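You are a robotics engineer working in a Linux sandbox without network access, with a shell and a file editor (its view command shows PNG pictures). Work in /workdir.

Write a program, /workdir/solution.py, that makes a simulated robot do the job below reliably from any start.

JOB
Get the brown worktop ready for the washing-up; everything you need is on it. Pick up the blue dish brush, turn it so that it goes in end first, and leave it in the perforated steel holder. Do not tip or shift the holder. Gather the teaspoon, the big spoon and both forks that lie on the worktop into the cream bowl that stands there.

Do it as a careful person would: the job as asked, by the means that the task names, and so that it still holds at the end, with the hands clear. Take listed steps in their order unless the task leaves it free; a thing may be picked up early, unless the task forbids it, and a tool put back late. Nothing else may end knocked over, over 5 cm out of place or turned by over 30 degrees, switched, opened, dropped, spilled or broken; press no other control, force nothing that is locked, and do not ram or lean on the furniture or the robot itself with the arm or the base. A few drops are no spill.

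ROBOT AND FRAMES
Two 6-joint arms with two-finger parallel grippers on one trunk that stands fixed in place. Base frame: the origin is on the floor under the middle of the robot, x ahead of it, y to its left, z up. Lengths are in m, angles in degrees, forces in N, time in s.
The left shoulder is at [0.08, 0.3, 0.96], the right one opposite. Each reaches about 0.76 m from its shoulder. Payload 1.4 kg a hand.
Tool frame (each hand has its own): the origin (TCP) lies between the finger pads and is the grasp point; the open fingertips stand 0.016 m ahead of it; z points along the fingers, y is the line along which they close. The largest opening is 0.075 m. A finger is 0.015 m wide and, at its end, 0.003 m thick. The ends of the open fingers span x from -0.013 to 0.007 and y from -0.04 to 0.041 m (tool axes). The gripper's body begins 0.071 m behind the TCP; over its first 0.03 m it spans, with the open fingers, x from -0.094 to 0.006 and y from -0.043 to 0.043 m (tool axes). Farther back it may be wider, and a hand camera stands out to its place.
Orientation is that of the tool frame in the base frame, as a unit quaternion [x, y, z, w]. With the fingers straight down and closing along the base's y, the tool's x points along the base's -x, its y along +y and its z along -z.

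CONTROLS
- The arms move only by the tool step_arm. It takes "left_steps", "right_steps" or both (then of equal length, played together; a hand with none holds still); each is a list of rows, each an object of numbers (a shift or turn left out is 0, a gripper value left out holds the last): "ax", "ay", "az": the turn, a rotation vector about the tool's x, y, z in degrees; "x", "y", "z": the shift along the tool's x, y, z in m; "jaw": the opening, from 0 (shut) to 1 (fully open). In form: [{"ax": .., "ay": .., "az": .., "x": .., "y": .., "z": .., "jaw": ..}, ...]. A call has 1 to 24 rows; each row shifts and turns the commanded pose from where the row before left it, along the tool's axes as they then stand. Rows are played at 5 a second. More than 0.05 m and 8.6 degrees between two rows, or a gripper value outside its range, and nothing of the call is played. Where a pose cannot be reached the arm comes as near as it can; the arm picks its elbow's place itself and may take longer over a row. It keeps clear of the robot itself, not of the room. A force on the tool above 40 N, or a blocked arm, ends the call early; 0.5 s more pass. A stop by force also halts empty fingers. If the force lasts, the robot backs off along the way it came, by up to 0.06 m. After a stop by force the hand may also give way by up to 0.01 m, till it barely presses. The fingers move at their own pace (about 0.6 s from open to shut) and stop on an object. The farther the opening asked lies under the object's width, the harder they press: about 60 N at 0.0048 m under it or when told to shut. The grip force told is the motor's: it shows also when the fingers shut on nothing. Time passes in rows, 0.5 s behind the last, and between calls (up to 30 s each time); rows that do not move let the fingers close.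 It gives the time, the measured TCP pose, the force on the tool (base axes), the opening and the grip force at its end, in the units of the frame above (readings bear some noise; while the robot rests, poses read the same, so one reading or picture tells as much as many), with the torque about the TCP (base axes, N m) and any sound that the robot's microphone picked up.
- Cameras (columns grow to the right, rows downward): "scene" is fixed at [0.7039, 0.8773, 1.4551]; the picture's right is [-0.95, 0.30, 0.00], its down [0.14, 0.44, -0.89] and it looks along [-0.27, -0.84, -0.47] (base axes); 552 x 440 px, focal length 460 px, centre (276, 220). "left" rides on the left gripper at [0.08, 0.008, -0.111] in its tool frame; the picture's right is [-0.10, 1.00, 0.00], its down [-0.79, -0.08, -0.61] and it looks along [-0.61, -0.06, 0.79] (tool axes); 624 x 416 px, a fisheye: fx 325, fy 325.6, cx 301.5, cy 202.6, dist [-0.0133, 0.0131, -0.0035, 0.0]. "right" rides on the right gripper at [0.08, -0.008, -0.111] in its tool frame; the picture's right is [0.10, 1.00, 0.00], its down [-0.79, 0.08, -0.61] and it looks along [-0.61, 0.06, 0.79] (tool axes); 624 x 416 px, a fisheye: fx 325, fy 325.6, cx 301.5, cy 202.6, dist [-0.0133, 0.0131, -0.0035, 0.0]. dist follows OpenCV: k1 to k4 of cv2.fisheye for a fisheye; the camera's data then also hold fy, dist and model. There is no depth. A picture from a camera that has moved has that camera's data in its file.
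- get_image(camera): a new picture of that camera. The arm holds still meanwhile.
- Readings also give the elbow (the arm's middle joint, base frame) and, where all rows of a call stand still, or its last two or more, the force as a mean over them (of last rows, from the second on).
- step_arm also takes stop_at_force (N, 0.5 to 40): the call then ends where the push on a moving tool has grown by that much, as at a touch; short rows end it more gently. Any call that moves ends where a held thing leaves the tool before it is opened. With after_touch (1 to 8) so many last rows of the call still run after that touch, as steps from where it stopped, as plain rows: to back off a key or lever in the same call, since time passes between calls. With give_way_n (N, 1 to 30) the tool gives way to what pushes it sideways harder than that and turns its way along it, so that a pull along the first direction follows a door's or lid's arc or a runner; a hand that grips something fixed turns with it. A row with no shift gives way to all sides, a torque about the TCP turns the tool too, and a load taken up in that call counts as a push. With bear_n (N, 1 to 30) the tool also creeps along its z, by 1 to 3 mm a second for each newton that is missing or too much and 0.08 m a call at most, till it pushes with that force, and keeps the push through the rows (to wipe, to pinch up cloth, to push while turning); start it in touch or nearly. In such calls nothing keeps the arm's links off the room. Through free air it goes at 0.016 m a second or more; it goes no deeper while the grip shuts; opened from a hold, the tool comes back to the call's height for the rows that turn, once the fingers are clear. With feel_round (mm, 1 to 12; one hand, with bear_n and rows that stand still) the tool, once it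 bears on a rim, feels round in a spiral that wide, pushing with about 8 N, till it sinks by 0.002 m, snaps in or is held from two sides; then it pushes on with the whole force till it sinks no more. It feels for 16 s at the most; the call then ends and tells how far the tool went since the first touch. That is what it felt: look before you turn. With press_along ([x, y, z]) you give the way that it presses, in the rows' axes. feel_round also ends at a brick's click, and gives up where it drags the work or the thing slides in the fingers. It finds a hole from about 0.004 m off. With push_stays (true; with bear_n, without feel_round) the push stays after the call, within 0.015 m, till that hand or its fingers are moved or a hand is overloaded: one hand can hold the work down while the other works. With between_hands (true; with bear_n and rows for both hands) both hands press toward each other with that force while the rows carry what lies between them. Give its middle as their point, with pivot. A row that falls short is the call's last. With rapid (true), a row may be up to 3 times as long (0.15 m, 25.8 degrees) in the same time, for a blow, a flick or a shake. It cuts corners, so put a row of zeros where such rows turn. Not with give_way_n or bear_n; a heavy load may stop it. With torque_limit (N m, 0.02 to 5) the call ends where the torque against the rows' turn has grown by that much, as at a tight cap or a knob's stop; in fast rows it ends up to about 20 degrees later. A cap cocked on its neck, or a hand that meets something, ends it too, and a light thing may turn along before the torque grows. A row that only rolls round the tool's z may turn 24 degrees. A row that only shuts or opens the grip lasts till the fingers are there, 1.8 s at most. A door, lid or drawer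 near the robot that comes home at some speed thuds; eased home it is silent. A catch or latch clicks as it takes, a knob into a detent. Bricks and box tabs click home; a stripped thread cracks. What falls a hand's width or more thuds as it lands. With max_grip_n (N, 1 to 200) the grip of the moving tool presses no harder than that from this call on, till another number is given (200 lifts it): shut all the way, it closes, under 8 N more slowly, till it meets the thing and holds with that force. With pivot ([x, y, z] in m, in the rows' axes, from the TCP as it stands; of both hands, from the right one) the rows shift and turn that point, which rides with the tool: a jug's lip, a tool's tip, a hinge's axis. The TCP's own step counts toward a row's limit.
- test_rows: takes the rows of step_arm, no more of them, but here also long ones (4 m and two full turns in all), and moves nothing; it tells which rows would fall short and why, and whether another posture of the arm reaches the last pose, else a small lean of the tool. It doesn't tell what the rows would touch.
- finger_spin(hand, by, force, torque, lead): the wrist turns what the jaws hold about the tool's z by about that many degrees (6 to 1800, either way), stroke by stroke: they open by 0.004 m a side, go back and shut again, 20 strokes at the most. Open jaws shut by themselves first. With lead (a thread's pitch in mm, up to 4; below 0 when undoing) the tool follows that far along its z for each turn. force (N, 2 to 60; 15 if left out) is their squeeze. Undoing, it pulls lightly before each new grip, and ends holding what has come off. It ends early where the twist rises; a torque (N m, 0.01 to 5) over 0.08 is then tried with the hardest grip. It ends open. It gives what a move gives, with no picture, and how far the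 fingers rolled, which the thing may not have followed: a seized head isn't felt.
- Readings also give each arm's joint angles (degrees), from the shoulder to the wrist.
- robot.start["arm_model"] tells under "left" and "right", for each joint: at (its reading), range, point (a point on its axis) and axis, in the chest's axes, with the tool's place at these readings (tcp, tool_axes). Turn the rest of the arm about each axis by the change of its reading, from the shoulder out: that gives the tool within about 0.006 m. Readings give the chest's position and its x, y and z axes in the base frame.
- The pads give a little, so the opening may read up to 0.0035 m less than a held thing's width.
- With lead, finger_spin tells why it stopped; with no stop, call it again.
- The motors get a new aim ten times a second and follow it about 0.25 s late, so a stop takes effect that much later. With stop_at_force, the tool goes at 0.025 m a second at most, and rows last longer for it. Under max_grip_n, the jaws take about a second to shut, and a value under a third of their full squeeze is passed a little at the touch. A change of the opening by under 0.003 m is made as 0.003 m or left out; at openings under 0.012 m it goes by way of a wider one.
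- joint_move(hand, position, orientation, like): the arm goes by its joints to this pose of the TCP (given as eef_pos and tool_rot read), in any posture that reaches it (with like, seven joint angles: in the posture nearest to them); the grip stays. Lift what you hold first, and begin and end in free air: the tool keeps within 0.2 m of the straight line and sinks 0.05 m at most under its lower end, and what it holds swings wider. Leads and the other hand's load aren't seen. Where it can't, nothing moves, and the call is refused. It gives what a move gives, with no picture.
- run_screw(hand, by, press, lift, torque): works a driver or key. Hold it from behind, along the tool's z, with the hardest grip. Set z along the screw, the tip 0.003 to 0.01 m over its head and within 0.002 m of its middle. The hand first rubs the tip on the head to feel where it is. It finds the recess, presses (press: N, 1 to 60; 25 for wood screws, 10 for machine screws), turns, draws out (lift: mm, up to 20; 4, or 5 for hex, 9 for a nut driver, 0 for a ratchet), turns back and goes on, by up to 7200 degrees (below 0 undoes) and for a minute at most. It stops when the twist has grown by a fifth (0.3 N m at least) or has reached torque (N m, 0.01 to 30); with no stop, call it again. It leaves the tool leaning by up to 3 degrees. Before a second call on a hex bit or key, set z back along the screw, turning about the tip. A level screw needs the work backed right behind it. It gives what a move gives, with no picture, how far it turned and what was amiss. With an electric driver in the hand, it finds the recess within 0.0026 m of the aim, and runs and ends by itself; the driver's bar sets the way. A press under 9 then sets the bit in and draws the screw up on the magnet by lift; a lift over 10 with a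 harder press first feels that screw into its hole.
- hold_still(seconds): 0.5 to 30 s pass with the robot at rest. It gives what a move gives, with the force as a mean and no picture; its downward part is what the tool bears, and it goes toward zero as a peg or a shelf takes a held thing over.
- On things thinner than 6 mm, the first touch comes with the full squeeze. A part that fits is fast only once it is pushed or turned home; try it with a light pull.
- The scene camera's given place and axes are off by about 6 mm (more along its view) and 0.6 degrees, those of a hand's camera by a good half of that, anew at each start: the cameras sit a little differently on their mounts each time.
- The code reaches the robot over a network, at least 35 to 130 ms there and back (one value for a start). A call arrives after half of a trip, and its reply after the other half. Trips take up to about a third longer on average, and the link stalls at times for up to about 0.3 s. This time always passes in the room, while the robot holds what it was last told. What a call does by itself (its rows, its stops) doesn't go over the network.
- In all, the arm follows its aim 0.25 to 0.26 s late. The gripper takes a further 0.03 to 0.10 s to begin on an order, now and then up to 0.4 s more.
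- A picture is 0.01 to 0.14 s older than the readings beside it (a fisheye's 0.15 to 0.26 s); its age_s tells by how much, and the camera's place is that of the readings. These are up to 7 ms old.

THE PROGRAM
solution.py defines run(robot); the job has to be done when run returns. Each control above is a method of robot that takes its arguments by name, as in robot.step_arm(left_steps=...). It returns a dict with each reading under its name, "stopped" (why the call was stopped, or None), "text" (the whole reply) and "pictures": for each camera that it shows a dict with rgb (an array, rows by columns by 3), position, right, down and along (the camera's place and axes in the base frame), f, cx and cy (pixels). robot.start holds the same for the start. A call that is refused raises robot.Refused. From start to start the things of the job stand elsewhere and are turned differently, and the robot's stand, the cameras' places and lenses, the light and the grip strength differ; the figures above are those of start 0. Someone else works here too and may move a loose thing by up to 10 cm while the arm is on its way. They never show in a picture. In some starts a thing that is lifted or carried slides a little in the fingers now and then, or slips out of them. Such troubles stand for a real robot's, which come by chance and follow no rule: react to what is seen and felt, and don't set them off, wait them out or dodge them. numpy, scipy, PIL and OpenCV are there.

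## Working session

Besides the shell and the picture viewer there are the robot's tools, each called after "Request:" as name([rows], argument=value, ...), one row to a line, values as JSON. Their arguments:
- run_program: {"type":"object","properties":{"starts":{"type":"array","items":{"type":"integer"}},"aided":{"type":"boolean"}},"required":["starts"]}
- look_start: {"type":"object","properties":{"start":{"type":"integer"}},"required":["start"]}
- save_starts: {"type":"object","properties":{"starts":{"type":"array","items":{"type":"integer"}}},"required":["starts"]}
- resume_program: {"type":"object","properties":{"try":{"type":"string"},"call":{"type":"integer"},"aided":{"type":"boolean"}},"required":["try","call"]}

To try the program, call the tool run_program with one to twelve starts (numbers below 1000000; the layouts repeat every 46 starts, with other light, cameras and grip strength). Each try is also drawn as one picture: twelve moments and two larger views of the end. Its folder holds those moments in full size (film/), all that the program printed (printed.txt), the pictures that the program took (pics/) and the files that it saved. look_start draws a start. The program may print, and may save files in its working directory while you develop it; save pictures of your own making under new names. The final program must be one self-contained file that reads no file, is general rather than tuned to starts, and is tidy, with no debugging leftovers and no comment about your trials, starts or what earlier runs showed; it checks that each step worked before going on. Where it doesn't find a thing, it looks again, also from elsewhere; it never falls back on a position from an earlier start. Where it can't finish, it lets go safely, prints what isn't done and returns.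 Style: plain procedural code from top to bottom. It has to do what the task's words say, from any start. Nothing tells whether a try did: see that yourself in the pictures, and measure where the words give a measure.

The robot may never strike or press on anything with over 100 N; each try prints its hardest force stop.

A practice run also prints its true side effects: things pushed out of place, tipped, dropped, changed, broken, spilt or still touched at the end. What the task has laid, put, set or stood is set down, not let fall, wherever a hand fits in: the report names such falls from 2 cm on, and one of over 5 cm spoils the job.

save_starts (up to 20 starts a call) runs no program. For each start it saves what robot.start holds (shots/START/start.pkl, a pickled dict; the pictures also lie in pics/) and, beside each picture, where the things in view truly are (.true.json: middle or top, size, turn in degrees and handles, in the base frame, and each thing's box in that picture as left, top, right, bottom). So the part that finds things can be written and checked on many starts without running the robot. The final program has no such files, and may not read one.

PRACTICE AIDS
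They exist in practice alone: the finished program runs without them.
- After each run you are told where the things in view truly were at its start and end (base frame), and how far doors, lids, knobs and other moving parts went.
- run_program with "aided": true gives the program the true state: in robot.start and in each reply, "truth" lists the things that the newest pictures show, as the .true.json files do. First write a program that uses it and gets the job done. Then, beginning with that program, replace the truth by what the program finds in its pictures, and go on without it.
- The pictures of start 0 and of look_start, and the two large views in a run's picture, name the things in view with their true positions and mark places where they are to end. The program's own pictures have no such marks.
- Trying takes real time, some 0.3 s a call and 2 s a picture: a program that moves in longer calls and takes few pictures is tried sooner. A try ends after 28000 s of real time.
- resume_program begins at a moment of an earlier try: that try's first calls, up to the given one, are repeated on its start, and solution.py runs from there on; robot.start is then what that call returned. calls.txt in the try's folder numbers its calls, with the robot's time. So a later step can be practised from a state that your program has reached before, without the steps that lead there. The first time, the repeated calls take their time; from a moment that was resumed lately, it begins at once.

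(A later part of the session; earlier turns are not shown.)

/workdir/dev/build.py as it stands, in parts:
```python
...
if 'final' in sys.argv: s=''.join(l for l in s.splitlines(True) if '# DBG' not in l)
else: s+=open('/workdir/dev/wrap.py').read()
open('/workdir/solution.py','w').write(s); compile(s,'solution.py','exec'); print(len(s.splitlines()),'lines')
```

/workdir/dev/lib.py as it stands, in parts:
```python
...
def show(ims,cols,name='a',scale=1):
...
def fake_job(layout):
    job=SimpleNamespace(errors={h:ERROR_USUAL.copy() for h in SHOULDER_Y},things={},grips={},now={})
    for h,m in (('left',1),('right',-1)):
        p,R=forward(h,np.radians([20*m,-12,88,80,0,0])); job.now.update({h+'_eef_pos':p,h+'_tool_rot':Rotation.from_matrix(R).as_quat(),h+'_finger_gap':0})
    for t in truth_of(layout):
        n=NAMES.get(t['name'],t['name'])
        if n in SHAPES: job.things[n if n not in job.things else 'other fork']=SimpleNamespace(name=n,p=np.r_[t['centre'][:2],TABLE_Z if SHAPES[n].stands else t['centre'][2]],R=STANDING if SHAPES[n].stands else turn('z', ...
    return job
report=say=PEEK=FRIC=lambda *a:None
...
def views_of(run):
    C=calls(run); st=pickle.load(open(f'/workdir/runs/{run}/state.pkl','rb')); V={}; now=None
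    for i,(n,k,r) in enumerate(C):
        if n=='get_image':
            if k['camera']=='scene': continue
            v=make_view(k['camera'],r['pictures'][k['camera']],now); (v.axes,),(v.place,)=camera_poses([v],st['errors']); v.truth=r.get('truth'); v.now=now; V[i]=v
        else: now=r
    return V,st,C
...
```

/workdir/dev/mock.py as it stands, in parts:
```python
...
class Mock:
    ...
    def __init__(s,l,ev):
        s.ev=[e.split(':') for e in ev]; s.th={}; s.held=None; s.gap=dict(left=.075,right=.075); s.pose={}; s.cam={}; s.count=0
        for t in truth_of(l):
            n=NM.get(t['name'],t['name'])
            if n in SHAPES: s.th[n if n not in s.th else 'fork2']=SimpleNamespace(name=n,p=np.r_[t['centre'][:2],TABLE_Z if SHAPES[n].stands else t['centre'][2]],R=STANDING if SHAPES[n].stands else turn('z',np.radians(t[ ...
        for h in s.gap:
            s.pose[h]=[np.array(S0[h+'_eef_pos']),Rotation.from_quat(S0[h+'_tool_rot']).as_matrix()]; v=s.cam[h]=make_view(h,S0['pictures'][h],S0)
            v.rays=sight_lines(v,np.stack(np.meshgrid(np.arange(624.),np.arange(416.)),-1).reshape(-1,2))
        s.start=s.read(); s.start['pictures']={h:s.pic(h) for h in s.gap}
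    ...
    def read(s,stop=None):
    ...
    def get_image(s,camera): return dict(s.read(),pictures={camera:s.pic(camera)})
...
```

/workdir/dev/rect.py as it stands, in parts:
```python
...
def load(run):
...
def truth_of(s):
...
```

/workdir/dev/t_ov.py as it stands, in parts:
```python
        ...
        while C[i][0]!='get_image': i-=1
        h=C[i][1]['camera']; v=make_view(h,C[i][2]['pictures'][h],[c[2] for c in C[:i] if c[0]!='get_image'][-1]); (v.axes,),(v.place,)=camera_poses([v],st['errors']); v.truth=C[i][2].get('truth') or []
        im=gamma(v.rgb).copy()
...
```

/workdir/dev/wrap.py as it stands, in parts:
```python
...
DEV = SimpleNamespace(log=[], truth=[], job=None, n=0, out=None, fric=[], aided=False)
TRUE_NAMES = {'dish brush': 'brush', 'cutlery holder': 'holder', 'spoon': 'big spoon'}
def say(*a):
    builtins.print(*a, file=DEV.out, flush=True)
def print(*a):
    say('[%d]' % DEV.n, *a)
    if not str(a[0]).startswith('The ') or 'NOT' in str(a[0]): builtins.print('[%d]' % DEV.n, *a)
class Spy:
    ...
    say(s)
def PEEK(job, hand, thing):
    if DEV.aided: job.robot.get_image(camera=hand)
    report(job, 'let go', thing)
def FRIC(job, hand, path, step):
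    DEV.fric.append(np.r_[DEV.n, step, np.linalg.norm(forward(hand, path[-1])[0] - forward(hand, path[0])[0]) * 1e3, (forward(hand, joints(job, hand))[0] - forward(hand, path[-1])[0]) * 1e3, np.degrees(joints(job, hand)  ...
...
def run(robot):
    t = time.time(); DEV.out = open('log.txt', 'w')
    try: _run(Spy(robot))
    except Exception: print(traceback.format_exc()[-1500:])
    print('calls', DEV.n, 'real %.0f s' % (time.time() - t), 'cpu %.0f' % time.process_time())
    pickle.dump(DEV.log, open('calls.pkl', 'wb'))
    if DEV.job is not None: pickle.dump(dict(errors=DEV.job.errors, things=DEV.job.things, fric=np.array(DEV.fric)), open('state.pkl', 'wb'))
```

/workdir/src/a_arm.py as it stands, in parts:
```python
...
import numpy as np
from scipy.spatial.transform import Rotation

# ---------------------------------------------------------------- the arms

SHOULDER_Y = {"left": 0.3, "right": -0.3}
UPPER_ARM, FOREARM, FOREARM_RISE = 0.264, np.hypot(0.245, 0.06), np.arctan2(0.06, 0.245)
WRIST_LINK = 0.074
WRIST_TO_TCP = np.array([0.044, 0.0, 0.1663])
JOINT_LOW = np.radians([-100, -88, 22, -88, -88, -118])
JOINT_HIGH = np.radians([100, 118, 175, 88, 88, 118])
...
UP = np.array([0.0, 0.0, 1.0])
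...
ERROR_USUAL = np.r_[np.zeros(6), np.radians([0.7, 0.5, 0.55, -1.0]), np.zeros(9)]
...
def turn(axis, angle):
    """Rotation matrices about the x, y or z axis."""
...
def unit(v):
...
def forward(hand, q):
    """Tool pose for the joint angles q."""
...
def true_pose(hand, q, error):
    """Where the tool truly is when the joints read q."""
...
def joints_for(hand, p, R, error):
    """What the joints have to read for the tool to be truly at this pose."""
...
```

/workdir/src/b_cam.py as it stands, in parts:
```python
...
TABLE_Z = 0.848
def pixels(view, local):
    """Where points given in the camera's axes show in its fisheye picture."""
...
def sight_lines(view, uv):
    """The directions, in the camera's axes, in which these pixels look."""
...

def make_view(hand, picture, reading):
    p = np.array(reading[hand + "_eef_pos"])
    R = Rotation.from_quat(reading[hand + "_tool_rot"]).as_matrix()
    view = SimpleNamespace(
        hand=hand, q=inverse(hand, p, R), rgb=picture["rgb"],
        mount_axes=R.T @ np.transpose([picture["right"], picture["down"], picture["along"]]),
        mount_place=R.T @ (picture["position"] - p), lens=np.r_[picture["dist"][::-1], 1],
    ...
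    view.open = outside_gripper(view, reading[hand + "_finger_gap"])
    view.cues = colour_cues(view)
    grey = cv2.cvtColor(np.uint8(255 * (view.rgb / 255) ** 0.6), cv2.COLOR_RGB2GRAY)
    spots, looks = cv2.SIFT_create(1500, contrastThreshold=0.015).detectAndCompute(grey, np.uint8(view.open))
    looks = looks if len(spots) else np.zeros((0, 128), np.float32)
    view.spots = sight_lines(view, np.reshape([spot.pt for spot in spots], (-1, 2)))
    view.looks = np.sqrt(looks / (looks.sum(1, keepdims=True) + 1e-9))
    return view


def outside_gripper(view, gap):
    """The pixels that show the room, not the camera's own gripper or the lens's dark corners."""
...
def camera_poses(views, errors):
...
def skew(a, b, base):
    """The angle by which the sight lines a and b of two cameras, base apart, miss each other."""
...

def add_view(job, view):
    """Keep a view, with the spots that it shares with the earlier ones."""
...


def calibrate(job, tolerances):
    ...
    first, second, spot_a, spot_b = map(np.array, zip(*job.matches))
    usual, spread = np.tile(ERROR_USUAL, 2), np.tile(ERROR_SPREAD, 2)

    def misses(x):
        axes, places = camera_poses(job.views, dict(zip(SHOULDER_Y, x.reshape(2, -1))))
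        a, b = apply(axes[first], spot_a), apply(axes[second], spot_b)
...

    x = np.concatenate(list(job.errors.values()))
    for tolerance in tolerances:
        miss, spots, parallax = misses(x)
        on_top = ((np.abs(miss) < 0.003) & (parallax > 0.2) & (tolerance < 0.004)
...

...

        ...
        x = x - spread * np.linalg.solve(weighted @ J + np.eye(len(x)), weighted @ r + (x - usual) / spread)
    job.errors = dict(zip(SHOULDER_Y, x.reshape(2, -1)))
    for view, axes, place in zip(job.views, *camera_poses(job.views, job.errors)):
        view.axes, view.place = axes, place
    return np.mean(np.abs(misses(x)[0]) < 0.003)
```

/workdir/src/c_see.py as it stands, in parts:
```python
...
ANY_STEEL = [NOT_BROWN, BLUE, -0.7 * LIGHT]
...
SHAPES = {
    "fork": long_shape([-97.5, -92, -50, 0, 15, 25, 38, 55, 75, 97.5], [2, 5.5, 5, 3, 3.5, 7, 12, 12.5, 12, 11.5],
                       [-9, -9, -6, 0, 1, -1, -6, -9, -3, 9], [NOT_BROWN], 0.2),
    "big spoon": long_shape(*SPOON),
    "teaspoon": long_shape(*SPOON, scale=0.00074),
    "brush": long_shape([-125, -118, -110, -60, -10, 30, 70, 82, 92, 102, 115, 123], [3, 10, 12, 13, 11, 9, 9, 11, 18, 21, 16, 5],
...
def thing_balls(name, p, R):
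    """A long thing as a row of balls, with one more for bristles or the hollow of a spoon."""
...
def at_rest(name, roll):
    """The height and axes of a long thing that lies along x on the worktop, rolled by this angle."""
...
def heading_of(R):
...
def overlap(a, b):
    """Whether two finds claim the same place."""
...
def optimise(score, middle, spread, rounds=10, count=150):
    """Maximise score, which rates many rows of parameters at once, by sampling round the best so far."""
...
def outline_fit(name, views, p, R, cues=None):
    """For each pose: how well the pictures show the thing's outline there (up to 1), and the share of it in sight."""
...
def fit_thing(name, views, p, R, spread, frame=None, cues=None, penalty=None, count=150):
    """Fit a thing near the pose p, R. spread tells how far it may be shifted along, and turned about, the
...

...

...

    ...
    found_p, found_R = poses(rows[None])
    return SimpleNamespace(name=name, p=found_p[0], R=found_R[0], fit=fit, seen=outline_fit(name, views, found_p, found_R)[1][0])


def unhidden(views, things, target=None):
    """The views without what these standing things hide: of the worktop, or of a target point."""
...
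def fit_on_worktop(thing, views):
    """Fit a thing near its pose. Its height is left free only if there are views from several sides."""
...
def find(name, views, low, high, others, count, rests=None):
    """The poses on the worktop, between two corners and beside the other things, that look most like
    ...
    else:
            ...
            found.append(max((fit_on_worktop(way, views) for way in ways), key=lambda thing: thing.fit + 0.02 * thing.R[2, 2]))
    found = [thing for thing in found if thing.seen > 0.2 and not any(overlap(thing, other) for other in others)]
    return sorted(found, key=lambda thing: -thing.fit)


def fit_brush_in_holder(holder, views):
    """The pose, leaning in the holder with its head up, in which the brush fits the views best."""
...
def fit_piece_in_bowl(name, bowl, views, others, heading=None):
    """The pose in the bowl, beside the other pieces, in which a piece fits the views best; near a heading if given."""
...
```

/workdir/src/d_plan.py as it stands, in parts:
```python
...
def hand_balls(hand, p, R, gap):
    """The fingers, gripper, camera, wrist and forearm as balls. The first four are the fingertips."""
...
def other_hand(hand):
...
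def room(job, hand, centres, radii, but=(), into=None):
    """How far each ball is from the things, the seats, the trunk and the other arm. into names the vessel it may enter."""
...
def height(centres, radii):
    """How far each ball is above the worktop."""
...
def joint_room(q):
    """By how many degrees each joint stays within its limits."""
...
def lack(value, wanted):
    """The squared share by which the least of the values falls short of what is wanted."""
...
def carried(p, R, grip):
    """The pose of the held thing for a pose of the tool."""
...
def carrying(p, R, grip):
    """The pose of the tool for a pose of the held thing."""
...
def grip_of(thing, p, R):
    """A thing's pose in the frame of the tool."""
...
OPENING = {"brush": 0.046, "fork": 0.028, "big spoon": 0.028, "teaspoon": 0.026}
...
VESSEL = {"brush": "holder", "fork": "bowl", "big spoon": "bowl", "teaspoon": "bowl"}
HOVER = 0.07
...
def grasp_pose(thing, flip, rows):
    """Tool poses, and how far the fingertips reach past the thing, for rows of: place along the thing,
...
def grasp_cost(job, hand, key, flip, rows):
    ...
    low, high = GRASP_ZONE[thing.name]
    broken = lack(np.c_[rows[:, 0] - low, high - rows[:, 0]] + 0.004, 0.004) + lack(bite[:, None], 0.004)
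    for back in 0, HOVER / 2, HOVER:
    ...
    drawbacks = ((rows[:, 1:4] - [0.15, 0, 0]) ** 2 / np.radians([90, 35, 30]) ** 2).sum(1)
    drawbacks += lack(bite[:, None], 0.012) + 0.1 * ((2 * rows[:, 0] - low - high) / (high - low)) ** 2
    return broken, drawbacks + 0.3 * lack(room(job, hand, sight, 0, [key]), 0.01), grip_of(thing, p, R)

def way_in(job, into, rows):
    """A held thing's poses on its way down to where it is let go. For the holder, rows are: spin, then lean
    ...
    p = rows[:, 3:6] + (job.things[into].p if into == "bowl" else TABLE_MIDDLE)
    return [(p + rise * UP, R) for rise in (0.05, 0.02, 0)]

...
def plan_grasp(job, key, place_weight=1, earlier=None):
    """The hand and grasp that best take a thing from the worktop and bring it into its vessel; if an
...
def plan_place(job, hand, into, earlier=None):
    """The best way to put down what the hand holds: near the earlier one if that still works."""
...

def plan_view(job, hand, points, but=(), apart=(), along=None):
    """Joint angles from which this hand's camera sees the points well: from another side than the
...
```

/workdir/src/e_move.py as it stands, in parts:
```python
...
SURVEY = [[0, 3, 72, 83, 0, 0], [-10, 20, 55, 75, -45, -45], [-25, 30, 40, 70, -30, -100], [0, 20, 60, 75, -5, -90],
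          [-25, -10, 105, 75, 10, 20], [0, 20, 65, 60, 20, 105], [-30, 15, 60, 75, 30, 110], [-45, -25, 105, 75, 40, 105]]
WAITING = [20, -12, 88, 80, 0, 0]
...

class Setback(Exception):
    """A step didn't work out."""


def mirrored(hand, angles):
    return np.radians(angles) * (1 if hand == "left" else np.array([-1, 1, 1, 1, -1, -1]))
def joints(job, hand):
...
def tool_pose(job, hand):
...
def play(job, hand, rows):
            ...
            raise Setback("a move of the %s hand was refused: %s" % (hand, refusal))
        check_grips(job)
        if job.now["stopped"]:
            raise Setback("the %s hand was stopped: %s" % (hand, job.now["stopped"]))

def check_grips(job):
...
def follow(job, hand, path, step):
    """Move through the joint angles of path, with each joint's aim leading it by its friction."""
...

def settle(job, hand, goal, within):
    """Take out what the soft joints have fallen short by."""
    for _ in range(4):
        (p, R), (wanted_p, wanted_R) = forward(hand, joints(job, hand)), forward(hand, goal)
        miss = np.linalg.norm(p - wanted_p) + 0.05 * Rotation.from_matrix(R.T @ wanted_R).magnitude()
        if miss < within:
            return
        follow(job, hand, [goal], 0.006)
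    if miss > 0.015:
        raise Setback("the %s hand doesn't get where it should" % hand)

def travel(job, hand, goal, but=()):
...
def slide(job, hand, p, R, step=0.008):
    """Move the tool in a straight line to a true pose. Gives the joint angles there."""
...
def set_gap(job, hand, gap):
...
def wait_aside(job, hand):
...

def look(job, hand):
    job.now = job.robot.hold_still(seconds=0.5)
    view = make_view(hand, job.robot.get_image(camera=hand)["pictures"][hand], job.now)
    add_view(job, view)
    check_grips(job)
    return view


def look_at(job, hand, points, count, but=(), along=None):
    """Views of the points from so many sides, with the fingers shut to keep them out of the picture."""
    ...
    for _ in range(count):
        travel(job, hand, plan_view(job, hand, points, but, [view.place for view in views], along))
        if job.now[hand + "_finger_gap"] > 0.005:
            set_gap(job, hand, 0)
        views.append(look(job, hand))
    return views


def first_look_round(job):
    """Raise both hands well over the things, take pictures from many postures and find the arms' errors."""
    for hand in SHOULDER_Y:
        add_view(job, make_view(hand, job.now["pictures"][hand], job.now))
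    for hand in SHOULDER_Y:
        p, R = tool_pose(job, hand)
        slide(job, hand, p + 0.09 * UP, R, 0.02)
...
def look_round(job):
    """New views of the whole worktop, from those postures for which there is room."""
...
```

```bash
cd /workdir && cp -r src src_011 && python3 - <<'EOF'
import re
def sub(f, a, b):
    s=open(f).read(); assert s.count(a)==1,(f,a,s.count(a)); open(f,'w').write(s.replace(a,b))
f='src/b_cam.py'
sub(f,'''def make_view(hand, picture, reading):
    p =''','''def make_view(hand, picture, reading, errors):
    p =''')
sub(f,'''    grey = cv2.cvtColor(np.uint8(255 * (view.rgb / 255) ** 0.6), cv2.COLOR_RGB2GRAY)
    spots, looks = cv2.SIFT_create(1500, contrastThreshold=0.015).detectAndCompute(grey, np.uint8(view.open))
    looks = looks if len(spots) else np.zeros((0, 128), np.float32)
    view.spots = sight_lines(view, np.reshape([spot.pt for spot in spots], (-1, 2)))
    view.looks = np.sqrt(looks / (looks.sum(1, keepdims=True) + 1e-9))
    return view
''','''    (view.axes,), (view.place,) = camera_poses([view], errors)
    return view
''')
s=open(f).read()
i=s.index('def add_view'); j=s.index('    usual, spread = np.tile')
s=s[:i]+'''def marked_spots(view):
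    """The sight lines to a view's distinct spots, and what each of them looks like."""
    grey = cv2.cvtColor(np.uint8(255 * (view.rgb / 255) ** 0.6), cv2.COLOR_RGB2GRAY)
    spots, looks = cv2.SIFT_create(1500, contrastThreshold=0.015).detectAndCompute(grey, np.uint8(view.open))
    looks = looks if len(spots) else np.zeros((0, 128), np.float32)
    return sight_lines(view, np.reshape([spot.pt for spot in spots], (-1, 2))), np.sqrt(looks / (looks.sum(1, keepdims=True) + 1e-9))


def shared_spots(views):
    """The spots that two views have in common, each as the views' numbers and their sight lines."""
    shared = []
    for (i, (lines_i, looks_i)), (j, (lines_j, looks_j)) in combinations(enumerate(map(marked_spots, views)), 2):
        base = views[j].place - views[i].place
        if min(len(lines_i), len(lines_j)) < 10 or np.linalg.norm(base) < 0.03:
            continue
        alike = looks_i @ looks_j.T
        best = alike.argmax(1)
        second, first = np.partition(alike, -2, axis=1)[:, -2:].T
        sure = (1 - first < 0.64 * (1 - second)) & (alike.argmax(0)[best] == np.arange(len(best)))
        a, b = lines_i[sure], lines_j[best[sure]]
        fits = np.abs(skew(a @ views[i].axes.T, b @ views[j].axes.T, base)) < 0.15
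        if fits.sum() >= 10:
            shared += [(i, j, *pair) for pair in zip(a[fits], b[fits])][:60]
    return shared


def calibrate(views):
    """Find the arms' errors that make the sight lines to the shared spots meet, and meet at the
    worktop's height for those on the worktop. The views are put into their true places."""
    shared = shared_spots(views)
    if len(shared) < 100:
        raise Setback("the pictures show too little to go by")
    first, second, spot_a, spot_b = map(np.array, zip(*shared))
'''+s[j:]
s=s.replace("camera_poses(job.views, dict(zip","camera_poses(views, dict(zip")
s=s.replace('''    x = np.concatenate(list(job.errors.values()))
    for tolerance in tolerances:
''','''    x = usual
    for tolerance in 0.05, 0.03, 0.02, 0.01, 0.01, 0.005, 0.005, 0.003, 0.003, 0.002, 0.002, 0.002:
''')
i=s.index('    job.errors = dict(zip')
s=s[:i]+'''    errors = dict(zip(SHOULDER_Y, x.reshape(2, -1)))
    for view, axes, place in zip(views, *camera_poses(views, errors)):
        view.axes, view.place = axes, place
    return errors


'''
open(f,'w').write(s)

f='src/a_arm.py'
sub(f,'''from scipy.spatial.transform import Rotation

''','''from scipy.spatial.transform import Rotation


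class Setback(Exception):
    """A step didn't work out."""


''')
f='src/e_move.py'
sub(f,'''class Setback(Exception):
    """A step didn't work out."""


''','')
sub(f,'''    view = make_view(hand, job.robot.get_image(camera=hand)["pictures"][hand], job.now)
    add_view(job, view)
    check_grips(job)
    return view
''','''    check_grips(job)
    return make_view(hand, job.robot.get_image(camera=hand)["pictures"][hand], job.now, job.errors)
''')
sub(f,'''def look_at(job, hand, points, count, but=(), along=None):''','''def look_at(job, hand, points, count, but=(), elevation=90):''')
sub(f,'''[view.place for view in views], along))''','''[view.place for view in views], elevation))''')
sub(f,'''    for hand in SHOULDER_Y:
        add_view(job, make_view(hand, job.now["pictures"][hand], job.now))
    for hand in SHOULDER_Y:
        p, R''','''    views = list(job.cameras.values())
    for hand in SHOULDER_Y:
        p, R''')
sub(f,'''            look(job, hand)
        follow(job, hand, [mirrored(hand, SURVEY[0]), mirrored(hand, WAITING)], 0.035)
    calibrate(job, [0.05, 0.03, 0.02, 0.01, 0.01, 0.005, 0.005, 0.003, 0.003, 0.002, 0.002, 0.002])
    return list(job.views)
''','''            views.append(look(job, hand))
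        follow(job, hand, [mirrored(hand, SURVEY[0]), mirrored(hand, WAITING)], 0.035)
    job.errors = calibrate(views)
    return views
''')
sub(f,'''def settle(job, hand, goal, within):
    """Take out what the soft joints have fallen short by."""
    for _ in range(4):
        (p, R), (wanted_p, wanted_R) = forward(hand, joints(job, hand)), forward(hand, goal)
        miss = np.linalg.norm(p - wanted_p) + 0.05 * Rotation.from_matrix(R.T @ wanted_R).magnitude()
        if miss < within:
            return
        follow(job, hand, [goal], 0.006)
    if miss > 0.015:
''','''def short_of(job, hand, goal):
    """How far the tool is from where these joint angles put it."""
    (p, R), (wanted_p, wanted_R) = forward(hand, joints(job, hand)), forward(hand, goal)
    return np.linalg.norm(p - wanted_p) + 0.05 * Rotation.from_matrix(R.T @ wanted_R).magnitude()


def settle(job, hand, goal):
    """Take out what the soft joints have fallen short by."""
    for _ in range(3):
        if short_of(job, hand, goal) > 0.0025:
            follow(job, hand, [goal], 0.006)
    if short_of(job, hand, goal) > 0.015:
''')

f='src/c_see.py'
sub(f,'''    return SimpleNamespace(name=name, p=found_p[0], R=found_R[0], fit=fit, seen=outline_fit(name, views, found_p, found_R)[1][0])
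''','''    seen = outline_fit(name, views, found_p, found_R)[1][0]
    return SimpleNamespace(name=name, p=found_p[0], R=found_R[0], fit=fit * min(seen / 0.25, 1), seen=seen)
''')
sub(f,'''    found = [thing for thing in found if thing.seen > 0.2 and not any(overlap(thing, other) for other in others)]
    return sorted(found, key=lambda thing: -thing.fit)
''','''    return sorted((thing for thing in found if not any(overlap(thing, other) for other in others)), key=lambda thing: -thing.fit)
''')

f='src/d_plan.py'
sub(f,'''0.004, 0.004) + lack(bite[:, None], 0.004)''','''0.004, 0.004) + lack(bite[:, None] + 0.007, 0.004)''')
sub(f,'''    drawbacks += lack(bite[:, None], 0.012) +''','''    drawbacks += 2 * lack(bite[:, None], 0.012) +''')
sub(f,'''for rise in (0.05, 0.02, 0)]''','''for rise in (0.06, 0.03, 0)]''')
s=open(f).read()
i=s.index('def plan_view')
s=s[:i]+'''def plan_view(job, hand, points, but=(), apart=(), elevation=90):
    """Joint angles from which this hand's camera sees the points well: from about this many degrees
    above them, and from another side than the places in apart."""
    camera = job.cameras[hand]
    free = np.uint8(np.pad(outside_gripper(camera, 0), 1))
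    free = np.minimum(cv2.distanceTransform(free, cv2.DIST_L2, 3), 30) / 30
    middle, start = points.mean(0), joints(job, hand)

    def score(q):
        p, R = true_pose(hand, q, job.errors[hand])
        place = p + R @ camera.mount_place
        local = (points - place[:, None]) @ R @ camera.mount_axes
        shown = cv2.remap(free, np.float32(pixels(camera, local)), None, cv2.INTER_LINEAR).mean(1)
        sight, balls = unit(middle - place), hand_balls(hand, p, R, 0)
        line = middle + np.linspace(0.25, 0.9, 8)[:, None] * (place - middle)[:, None]
        cost = 6 * (1 - shown) + (1 - unit(local.mean(1))[:, 2]) + 0.05 * ((q - start) ** 2).sum(1)
        cost += 2 * np.log(np.linalg.norm(middle - place, axis=1) / 0.27) ** 2 + 3 * lack(room(job, hand, line, 0, but), 0.03)
        cost += 6 * (sight[:, 2] + np.sin(np.radians(elevation))) ** 2
        cost += 20 * (lack(joint_room(q), 5) + lack(room(job, hand, *balls), 0.05) + lack(height(*balls), 0.08))
        cost += 20 * lack(np.linalg.norm(balls[0][:, :, None] - points, axis=-1).min(2) - balls[1], 0.08)
        # The arm's errors are known best in postures like those of the first look round.
        cost += 10 * lack(-R[:, 2, 2:], 0.7) + 3 * np.maximum(q[:, 1] - 0.7, 0) ** 2
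        for other in apart:
            cost += 3 * np.maximum(1 - np.linalg.norm(sight - unit(middle - other), axis=1) / 0.4, 0) ** 2
        return -cost

    guesses = [start] + [mirrored(hand, angles) for angles in (SURVEY[0], SURVEY[1], SURVEY[2], SURVEY[6])]
    return max((optimise(score, guess, [0.25, 0.2, 0.3, 0.2, 0.3, 0.4], 12) for guess in guesses), key=lambda found: found[1])[0]


'''
open(f,'w').write(s)
EOF
cat > src/f_job.py <<'EOF'
# ---------------------------------------------------------------- keeping track of the things

TABLE_LOW, TABLE_HIGH = np.array([0.32, -0.58]), np.array([0.8, 0.64])
LARGE = ["bowl", "holder", "brush", "salt shaker"]
CUTLERY = ["teaspoon", "big spoon", "first fork", "second fork"]
GOOD_FIT, FAIR_FIT, FAINT_FIT = 0.45, 0.3, 0.2


def name_of(key):
    return "fork" if key.endswith("fork") else key


def vessel_of(key):
    return VESSEL[name_of(key)]


def contents(job, vessel):
    return [key for key in job.done if vessel_of(key) == vessel]


def ring(middle, radius):
    return middle + turn("z", np.linspace(0, 2 * np.pi, 8, endpoint=False)) @ [radius, 0, 0]


def points_of(thing):
    """Points that a camera has to see in order to place the thing."""
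    shape = SHAPES[thing.name]
    if shape.stands:
        return np.vstack([ring(thing.p + shape.height * UP, shape.radius), ring(thing.p, shape.radius)])
    return thing_balls(thing.name, thing.p, thing.R)[0]


def nearer_hand(place):
    return "left" if place[1] > 0 else "right"


def look_down_at(job, points, count, but):
    hand = nearer_hand(points.mean(0))
    wait_aside(job, other_hand(hand))
    return look_at(job, hand, points, count, but)


def find_all(job, views):
    """Find the large things, then the set of cutlery that explains the pictures best."""
    def finds(name, count):
        known = list(job.things.values())
        found = find(name, unhidden(views, [] if name == "holder" else known), TABLE_LOW, TABLE_HIGH, known, count)
        return [thing for thing in found if thing.fit > FAIR_FIT]

    for key in LARGE:
        job.things.update(zip([key], finds(key, 3)))
    options = {name: finds(name, 6) + [None] for name in ("teaspoon", "big spoon", "fork")}
    sets = [{key: thing for key, thing in zip(CUTLERY, choice) if thing} for choice in product(*[options[name_of(key)] for key in CUTLERY])]
    sets.sort(key=lambda pieces: -sum(thing.fit for thing in pieces.values()))
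    job.things.update(next(pieces for pieces in sets if not any(overlap(a, b) for a, b in combinations(pieces.values(), 2))))
    for k, t in job.things.items(): report(job, k, t)  # DBG


def track(job, key, views, thorough=False):
    """Bring a thing's place on the worktop up to date, looking round it if it may have been moved.
    Gives by how far it has changed, or None if the views don't show it."""
    old, others = job.things[key], [thing for other, thing in job.things.items() if other not in [key] + contents(job, key)]
    views = unhidden(views, others, old.p if SHAPES[old.name].stands else None)
    new = fit_on_worktop(old, views)
    if thorough or (new.seen > 0.4 and new.fit < GOOD_FIT):
        rests = [(old.p[2], turn("z", -heading_of(old.R)) @ old.R)]
        found = find(old.name, views, old.p[:2] - 0.12, old.p[:2] + 0.12, others, 2, rests)
        if found and found[0].fit > max(new.fit + 0.1, GOOD_FIT):
            new = found[0]
    if thorough or np.linalg.norm(new.p - old.p) > 0.012: report(job, key + "?" * bool(new.fit < (FAIR_FIT if thorough else GOOD_FIT)), new)  # DBG
    if new.fit < (FAIR_FIT if thorough else GOOD_FIT):
        return None
    job.things[key] = new
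    for inside in contents(job, key):
        job.things[inside].p = job.things[inside].p + new.p - old.p
    return np.linalg.norm(new.p - old.p) + 0.1 * np.linalg.norm(new.R[:, 0] - old.R[:, 0])


def track_neighbours(job, key, views):
    """Bring up to date what else stands or lies near the cameras."""
    for other, thing in list(job.things.items()):
        near = [view for view in views if np.linalg.norm(view.place - thing.p) < 0.45]
        if near and other != key and other not in job.done:
            track(job, other, near)


def find_on_worktop(job, name, views, least_fit):
    """The best find of a thing beside those that are known, whichever way up it lies; None if there is none."""
    others, stands = list(job.things.values()), SHAPES[name].stands
    rests = None if stands else [at_rest(name, roll) for roll in np.radians([0, 180, 100, -100][:4 if name == "brush" else 2])]
    found = find(name, unhidden(views, [] if stands else others), TABLE_LOW, TABLE_HIGH, others, 3, rests)
    for t in found[:1]: report(job, name + " loose", t)  # DBG
    return found[0] if found and found[0].fit > least_fit else None


def find_in_vessel(job, key, views, heading=None):
    """A thing's pose in its vessel; None if it doesn't show there."""
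    vessel = job.things[vessel_of(key)]
    if key == "brush":
        thing = fit_brush_in_holder(vessel, views)
    else:
        thing = fit_piece_in_bowl(name_of(key), vessel, views, [job.things[other] for other in contents(job, "bowl")], heading)
    report(job, key + " in", thing)  # DBG
    return thing if thing.fit > FAINT_FIT else None


def locate(job, key, views, least_fit=GOOD_FIT, heading=None):
    """Whether the views show a thing whose place isn't known: on the worktop or, if it has been
    carried there, in its vessel. In that case it counts as done."""
    track_neighbours(job, key, views)
    thing = find_on_worktop(job, name_of(key), views, least_fit)
    if not thing and key in job.lifted and np.linalg.norm((job.last_places[key] - job.things[vessel_of(key)].p)[:2]) < 0.15:
        thing = find_in_vessel(job, key, views, heading)
        job.done += [key] if thing else []
    if thing:
        job.things[key] = thing
    return key in job.things


def search(job, key):
    """Find a thing whose place isn't known: first round where it last was, then all over the worktop."""
    if key in job.last_places:
        around = ring(np.r_[job.last_places[key][:2], TABLE_Z], 0.14)
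        if locate(job, key, look_down_at(job, around, 3, list(job.things))):
            return
    if not locate(job, key, look_round(job), FAIR_FIT):
        raise Setback("the %s is nowhere to be seen" % key)


def lose_sight_of(job, key):
    job.last_places[key] = job.things.pop(key).p
    raise Setback("the %s doesn't show where it was" % key)


def look_into(job, vessel):
    """Views of what is in a vessel and round it."""
    thing = job.things[vessel]
    around = ring(thing.p + SHAPES[vessel].height * UP, 0.12)
    return look_down_at(job, np.vstack([points_of(thing), around]), 2, [vessel] + contents(job, vessel))


# ---------------------------------------------------------------- picking up and putting down

def hover_over(job, key, plan):
    """Bring the open fingers close over a thing, looking at it on the way. Gives the adjusted plan,
    or None if the thing has been moved."""
    hand = plan.hand
    wait_aside(job, other_hand(hand))
    set_gap(job, hand, OPENING[name_of(key)])
    for back in HOVER, 0.03:
        (p,), (R,), _ = grasp_pose(job.things[key], plan.flip, plan.rows[None])
        travel(job, hand, joints_for(hand, p - back * R[:, 2], R, job.errors[hand]))
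        views = [look(job, hand)]
        moved = track(job, key, views, True)
        track_neighbours(job, key, views)
        if moved is None or moved > 0.025:
            return None
        plan = plan_grasp(job, key, plan.place_weight, plan)
        if plan.grasp_lack > 0.7:
            return None
    return plan


def pick_up(job, key):
    """Grasp a thing and lift it off the worktop. Gives the hand, and the way into the vessel that suits the grasp."""
    for _ in range(4):
        views = look_down_at(job, points_of(job.things[key]), 1, [key])
        if track(job, key, views, True) is None:
            lose_sight_of(job, key)
        track_neighbours(job, key, views)
        plan = plan_grasp(job, key)
        if plan.grasp_lack > 0.3:
            plan = plan_grasp(job, key, 0.02)
        say("   plan", key, plan.hand, round(plan.flip), plan.rows, round(plan.grasp_lack, 2), round(plan.place_lack, 2))  # DBG
        if plan.grasp_lack > 0.7:
            raise Setback("the %s can't be reached where it lies" % key)
        plan = hover_over(job, key, plan)
        if plan:
            break
    else:
        raise Setback("the %s doesn't stay in its place" % key)

    hand = plan.hand
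    (p,), (R,), _ = grasp_pose(job.things[key], plan.flip, plan.rows[None])
    settle(job, hand, slide(job, hand, p - 0.015 * R[:, 2], R))
    slide(job, hand, p - 0.005 * UP, R, 0.005)
    say("   at grasp", (tool_pose(job, hand)[0] - p) * 1000, job.now[hand + "_contact_force"])  # DBG
    set_gap(job, hand, 0)
    say("   gap", job.now[hand + "_finger_gap"], job.now[hand + "_grasp_force"], job.now[hand + "_contact_force"])  # DBG
    grip = job.grips[hand] = grip_of(job.things.pop(key), p, R)
    grip.key = key
    check_grips(job)
    job.lifted.append(key)
    slide(job, hand, p + 0.03 * UP - 0.01 * R[:, 2], R)
    return hand, plan.rows[4:]


def held_thing(job, hand):
    p, R = carried(*tool_pose(job, hand), job.grips[hand])
    return SimpleNamespace(name=job.grips[hand].name, p=p, R=R)


def measure_grip(job, hand, views):
    """Find how the held thing sits in the fingers. Gives by how far that has moved its ends, or None if it doesn't show."""
    old, tool = held_thing(job, hand), tool_pose(job, hand)
    if old.name == "brush":
        cues, spreads = None, [[0.006, 0.005, 0.006, 0.06, 0.06, 0.04], [0.015, 0.007, 0.008, 0.1, 0.25, 0.05]]
    else:
        cues, spreads = ANY_STEEL, [[0.003, 0.001, 0.002, 0.2, 0.03, 0.03], [0.015, 0.001, 0.002, 0.2, 0.15, 0.03]]
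    unmoved, moved = [fit_thing(old.name, views, old.p, old.R, spread, tool, cues, count=400) for spread in spreads]
    new = moved if moved.fit > unmoved.fit + 0.08 else unmoved
    report(job, "held before", old); report(job, "held " + old.name, new)  # DBG
    if new.fit < FAIR_FIT:
        return None
    vars(job.grips[hand]).update(vars(grip_of(new, *tool)))
    return np.linalg.norm(points_of(new) - points_of(old), axis=1).max()


def line_up(job, hand, vessel):
    """Measure a vessel and the thing held over it with one camera: the hand's own if that sees the bowl, else
    the other hand's. Gives whose it was, and by how far the two differ from what was thought."""
    if vessel == "bowl":
        views = [look(job, hand)]
        moved = track(job, vessel, views, True)
        if moved is not None:
            return hand, moved + (measure_grip(job, hand, views) or 0)
    points = np.vstack([points_of(held_thing(job, hand)), points_of(job.things[vessel])])
    views = look_at(job, other_hand(hand), points, 2, [vessel] + job.done, 45)
    moved = track(job, vessel, views, True)
    if moved is None:
        lose_sight_of(job, vessel)
    slid = measure_grip(job, hand, views) if vessel == "holder" else 0
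    return other_hand(hand), np.inf if slid is None else moved + slid


def joints_along(job, hand, place):
    """The joint angles on a way in."""
    poses = [carrying(p[0], R[0], job.grips[hand]) for p, R in way_in(job, place.into, place.rows[None])]
    return np.array([np.clip(joints_for(hand, p, R, job.errors[hand]), JOINT_LOW, JOINT_HIGH) for p, R in poses])


def back_up(job, hand, way):
    """Go back to the top of a way in."""
    nearest = np.linalg.norm(way - joints(job, hand), axis=1).argmin()
    follow(job, hand, way[:max(nearest, 1)][::-1], 0.007)


def lower(job, hand, way):
    """Take the held thing down a way in. Gives whether it got to the end."""
    travel(job, hand, way[0])
    settle(job, hand, way[0])
    try:
        follow(job, hand, way[1:], 0.007)
    except Setback:
        back_up(job, hand, way)
        raise
    say("   lowered", (forward(hand, joints(job, hand))[0] - forward(hand, way[-1])[0]) * 1000, job.now[hand + "_contact_force"])  # DBG
    return short_of(job, hand, way[-1]) < 0.018


def let_go(job, hand):
    """Open the fingers and draw the hand back. Gives the heading at which the thing was left."""
    thing, (p, R) = held_thing(job, hand), tool_pose(job, hand)
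    report(job, "let go", thing)  # DBG
    job.last_places[job.grips.pop(hand).key] = thing.p
    set_gap(job, hand, 0.06 if thing.name == "brush" else 0.022)
    slide(job, hand, p - 0.07 * R[:, 2] + 0.01 * UP, R)
    return heading_of(thing.R)


def put_in(job, key, hand, rows):
    """Put the held thing into its vessel, and check that it has come to rest there."""
    vessel = vessel_of(key)
    place = plan_place(job, hand, vessel, rows)
    for _ in range(5):
        if place.lack > 0.8:
            raise Setback("the %s doesn't go into the %s as it is held" % (key, vessel))
        wait_aside(job, other_hand(hand))
        travel(job, hand, joints_along(job, hand, place)[0])
        watcher, change = line_up(job, hand, vessel)
        place = plan_place(job, hand, vessel, place.rows)
        way = joints_along(job, hand, place)
        say("   place", place.rows, round(place.lack, 2), round(change, 3))  # DBG
        if change < 0.035 and place.lack < 0.8 and np.abs(way[0] - joints(job, hand)).max() < 0.35:
            if lower(job, hand, way) and (track(job, vessel, [look(job, watcher)]) or 0) < 0.02:
                break
            back_up(job, hand, way)
    else:
        raise Setback("the %s can't be lined up with the %s" % (key, vessel))
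    heading = let_go(job, hand)
    locate(job, key, look_into(job, vessel), heading=heading)
    if key not in job.done:
        raise Setback("the %s doesn't show in the %s" % (key, vessel))


def get_clear(job):
    """After a setback: lay what is still held on the worktop, and raise the hands."""
    for hand in SHOULDER_Y:
        p, R = tool_pose(job, hand)
        if hand not in job.grips and p[2] < TABLE_Z + 0.1:
            set_gap(job, hand, max(job.now[hand + "_finger_gap"], 0.02))
            slide(job, hand, p - 0.04 * R[:, 2] + 0.03 * UP, R)
    for hand, grip in list(job.grips.items()):
        wait_aside(job, other_hand(hand))
        place = plan_place(job, hand, "worktop")
        if place.lack > 1.5:
            raise Setback("there is no place to lay the %s down" % grip.key)
        lower(job, hand, joints_along(job, hand, place))
        let_go(job, hand)


# ---------------------------------------------------------------- the job

def put_away(job, key):
    """Bring one thing into its vessel, beginning anew after a setback."""
    for _ in range(6):
        try:
            get_clear(job)
            for needed in vessel_of(key), key:
                if needed not in job.things:
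                    search(job, needed)
            if key not in job.done:
                put_in(job, key, *pick_up(job, key))
            return
        except Setback as setback:
            print("Setback: %s." % setback)


def check_cutlery(job):
    """Look round the bowl once more: a piece that lies beside it no longer counts as done."""
    views = look_into(job, "bowl")
    track_neighbours(job, None, views)
    strays = [(key, find_on_worktop(job, name_of(key), views, GOOD_FIT)) for key in contents(job, "bowl")]
    for key, thing in sorted((stray for stray in strays if stray[1]), key=lambda stray: -stray[1].fit)[:1]:
        print("Setback: the %s lies beside the bowl." % key)
        job.done.remove(key)
        job.things[key] = thing


def run(robot):
    errors = {hand: ERROR_USUAL for hand in SHOULDER_Y}
    cameras = {hand: make_view(hand, robot.start["pictures"][hand], robot.start, errors) for hand in SHOULDER_Y}
    job = SimpleNamespace(robot=robot, now=robot.start, errors=errors, cameras=cameras, leads={hand: np.zeros(6) for hand in SHOULDER_Y},
                          things={}, last_places={}, grips={}, lifted=[], done=[])
    DEV.job = job  # DBG
    try:
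        find_all(job, first_look_round(job))
        put_away(job, "brush")
        for _ in range(2):
            for key in [key for key in CUTLERY if key not in job.done]:
                put_away(job, key)
            get_clear(job)
            if "bowl" in job.things:
                check_cutlery(job)
            if set(CUTLERY) <= set(job.done):
                break
        for hand in SHOULDER_Y:
            wait_aside(job, hand)
    except Setback as setback:
        print("Stopped: %s." % setback)
    for key in ["brush"] + CUTLERY:
        print("The %s is %sin the %s." % (key, "" if key in job.done else "NOT ", vessel_of(key)))
EOF
python3 - <<'EOF'
def sub(f, a, b):
    s=open(f).read(); assert s.count(a)>=1,(f,a,s.count(a)); open(f,'w').write(s.replace(a,b))
f='/workdir/dev/wrap.py'
sub(f,'''def print(*a):
    say('[%d]' % DEV.n, *a)
''','''class Abort(BaseException): pass
def print(*a):
    say('[%d]' % DEV.n, *a)
    if str(a[0]).startswith('Setback'):
        DEV.setbacks = getattr(DEV, 'setbacks', 0) + 1
        if DEV.setbacks > LIMIT: builtins.print(*a); raise Abort()
''')
sub(f,"TRUE_NAMES = ","LIMIT = 4\nTRUE_NAMES = ")
sub(f,"    except Exception: print(","    except Abort: print('aborted')\n    except Exception: print(")
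sub(f,'''def PEEK(job, hand, thing):
    if DEV.aided: job.robot.get_image(camera=hand)
    report(job, 'let go', thing)
''','')
f='/workdir/dev/lib.py'
sub(f,"v=make_view(k['camera'],r['pictures'][k['camera']],now); (v.axes,),(v.place,)=camera_poses([v],st['errors']);","v=make_view(k['camera'],r['pictures'][k['camera']],now,st['errors']);")
sub(f,"    for t in truth_of(layout):\n","    S0=pickle.load(open('/workdir/shots/3/start.pkl','rb')); job.cameras={h:make_view(h,S0['pictures'][h],S0,job.errors) for h in SHOULDER_Y}; job.done=[]\n    for t in truth_of(layout):\n")
sub('/workdir/dev/mock.py',"make_view(h,S0['pictures'][h],S0)","make_view(h,S0['pictures'][h],S0,dict(left=ERROR_USUAL,right=ERROR_USUAL))")
sub('/workdir/dev/t_ov.py',"if c[0]!='get_image'][-1]); (v.axes,),(v.place,)=camera_poses([v],st['errors']);","if c[0]!='get_image'][-1],st['errors']);")
EOF
cat > dev/t_watch.py <<'EOF'
from lib import *
for l in list(range(46))[int(sys.argv[1]):int(sys.argv[2])]:
    if l==28: continue
    job=fake_job(l); plan=plan_grasp(job,'brush'); h=plan.hand; w=other_hand(h)
    (p,),(R,),_=grasp_pose(job.things['brush'],plan.flip,plan.rows[None]); g=job.grips[h]=grip_of(job.things.pop('brush'),p,R)
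    place=plan_place(job,h,'holder',plan.rows[4:]); q=joints_along(job,h,place)[0]; p,R=forward(h,q)
    job.now.update({h+'_eef_pos':p,h+'_tool_rot':Rotation.from_matrix(R).as_quat()})
    pts=np.vstack([points_of(held_thing(job,h)),points_of(job.things['holder'])]); apart=[]; s=f'{l:2d} {h[0]} {job.things["holder"].p[:2]} lack {plan.grasp_lack:.1f} {place.lack:.1f}'
    for _ in range(2):
        q=plan_view(job,w,pts,['holder'],apart,45); p,R=true_pose(w,q,job.errors[w]); c=job.cameras[w]; pl=p+R@c.mount_place; apart.append(pl)
        uv=pixels(c,(pts-pl)@R@c.mount_axes); sh=cv2.remap(np.float32(outside_gripper(c,0)),np.float32(uv[None]),None,1).mean(); d=pts.mean(0)-pl
        s+=f' | d {np.linalg.norm(d):.2f} el {np.degrees(np.arcsin(-unit(d)[2])):2.0f} sh {sh:.2f} tilt {np.degrees(np.arccos(-R[2,2])):2.0f} j2 {np.degrees(q[1]):3.0f}'
        p,R=forward(w,q); job.now.update({w+'_eef_pos':p,w+'_tool_rot':Rotation.from_matrix(R).as_quat()})
    print(s,'sep %.0f'%np.degrees(np.arccos(unit(pts.mean(0)-apart[0])@unit(pts.mean(0)-apart[1]))))
EOF
cd dev && bash par.sh t_watch.py 0 12 24
```

```text
 0 r [ 0.72 -0.28] lack 0.0 0.0 | d 0.50 el 30 sh 1.00 tilt 49 j2  33 | d 0.43 el 17 sh 1.00 tilt 49 j2  47 sep 18
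 1 r [ 0.69 -0.04] lack 0.0 0.0 | d 0.34 el 40 sh 1.00 tilt 46 j2  26 | d 0.33 el 39 sh 1.00 tilt 40 j2  34 sep 29
 2 r [ 0.7  -0.08] lack 0.0 0.0 | d 0.32 el 39 sh 1.00 tilt 44 j2  33 | d 0.30 el 33 sh 1.00 tilt 42 j2  44 sep 21
 3 r [ 0.62 -0.24] lack 0.0 0.0 | d 0.33 el 38 sh 1.00 tilt 46 j2  37 | d 0.35 el 34 sh 1.00 tilt 51 j2  43 sep 19
 4 r [ 0.67 -0.18] lack 0.0 0.0 | d 0.35 el 35 sh 1.00 tilt 46 j2  38 | d 0.33 el 25 sh 1.00 tilt 48 j2  43 sep 19
 5 r [ 0.56 -0.27] lack 0.0 0.0 | d 0.30 el 38 sh 1.00 tilt 44 j2  43 | d 0.31 el 24 sh 1.00 tilt 46 j2  46 sep 18
 6 r [ 0.73 -0.26] lack 0.0 0.0 | d 0.42 el 33 sh 1.00 tilt 49 j2  39 | d 0.41 el 32 sh 1.00 tilt 49 j2  36 sep 22
 7 r [ 0.69 -0.25] lack 0.0 0.0 | d 0.34 el 35 sh 1.00 tilt 49 j2  42 | d 0.41 el 29 sh 1.00 tilt 49 j2  41 sep 18
 8 r [ 0.66 -0.09] lack 0.0 0.0 | d 0.34 el 40 sh 1.00 tilt 44 j2  29 | d 0.37 el 34 sh 1.00 tilt 51 j2  40 sep 18
 9 r [ 0.67 -0.13] lack 0.0 0.0 | d 0.34 el 40 sh 1.00 tilt 46 j2  31 | d 0.38 el 30 sh 1.00 tilt 51 j2  41 sep 18
10 r [ 0.63 -0.27] lack 0.0 0.0 | d 0.37 el 31 sh 1.00 tilt 49 j2  41 | d 0.42 el 35 sh 1.00 tilt 53 j2  42 sep 17
11 r [ 0.57 -0.19] lack 0.0 0.0 | d 0.33 el 41 sh 1.00 tilt 46 j2  35 | d 0.34 el 26 sh 1.00 tilt 48 j2  44 sep 19
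12 r [ 0.67 -0.28] lack 0.0 0.0 | d 0.37 el 35 sh 1.00 tilt 49 j2  42 | d 0.37 el 25 sh 1.00 tilt 51 j2  46 sep 18
13 r [ 0.63 -0.18] lack 0.0 0.0 | d 0.34 el 39 sh 1.00 tilt 47 j2  35 | d 0.35 el 26 sh 1.00 tilt 49 j2  42 sep 18
14 r [ 0.57 -0.29] lack 0.0 0.0 | d 0.33 el 38 sh 1.00 tilt 46 j2  39 | d 0.30 el 38 sh 1.00 tilt 46 j2  44 sep 35
15 r [ 0.66 -0.21] lack 0.0 0.0 | d 0.38 el 33 sh 1.00 tilt 47 j2  32 | d 0.32 el 21 sh 1.00 tilt 49 j2  45 sep 17
16 r [ 0.69 -0.03] lack 0.0 0.0 | d 0.33 el 40 sh 1.00 tilt 46 j2  33 | d 0.34 el 38 sh 1.00 tilt 44 j2  26 sep 27
17 r [ 0.69 -0.12] lack 0.0 0.0 | d 0.31 el 38 sh 1.00 tilt 44 j2  37 | d 0.29 el 34 sh 1.00 tilt 43 j2  39 sep 21
18 r [ 0.71 -0.2 ] lack 0.0 0.0 | d 0.34 el 37 sh 1.00 tilt 48 j2  42 | d 0.39 el 29 sh 1.00 tilt 49 j2  42 sep 19
19 r [ 0.68 -0.24] lack 0.0 0.0 | d 0.35 el 35 sh 1.00 tilt 47 j2  42 | d 0.32 el 25 sh 1.00 tilt 49 j2  47 sep 19
20 r [ 0.67 -0.26] lack 0.0 0.0 | d 0.38 el 33 sh 1.00 tilt 50 j2  43 | d 0.37 el 22 sh 1.00 tilt 50 j2  46 sep 18
21 r [ 0.69 -0.26] lack 0.0 0.0 | d 0.41 el 32 sh 1.00 tilt 47 j2  39 | d 0.36 el 20 sh 1.00 tilt 49 j2  48 sep 17
22 r [ 0.69 -0.17] lack 0.0 0.0 | d 0.32 el 38 sh 1.00 tilt 47 j2  41 | d 0.30 el 30 sh 1.00 tilt 48 j2  44 sep 20
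23 r [ 0.75 -0.32] lack 0.0 0.0 | d 0.50 el 28 sh 1.00 tilt 49 j2  38 | d 0.45 el 17 sh 1.00 tilt 50 j2  47 sep 17
```

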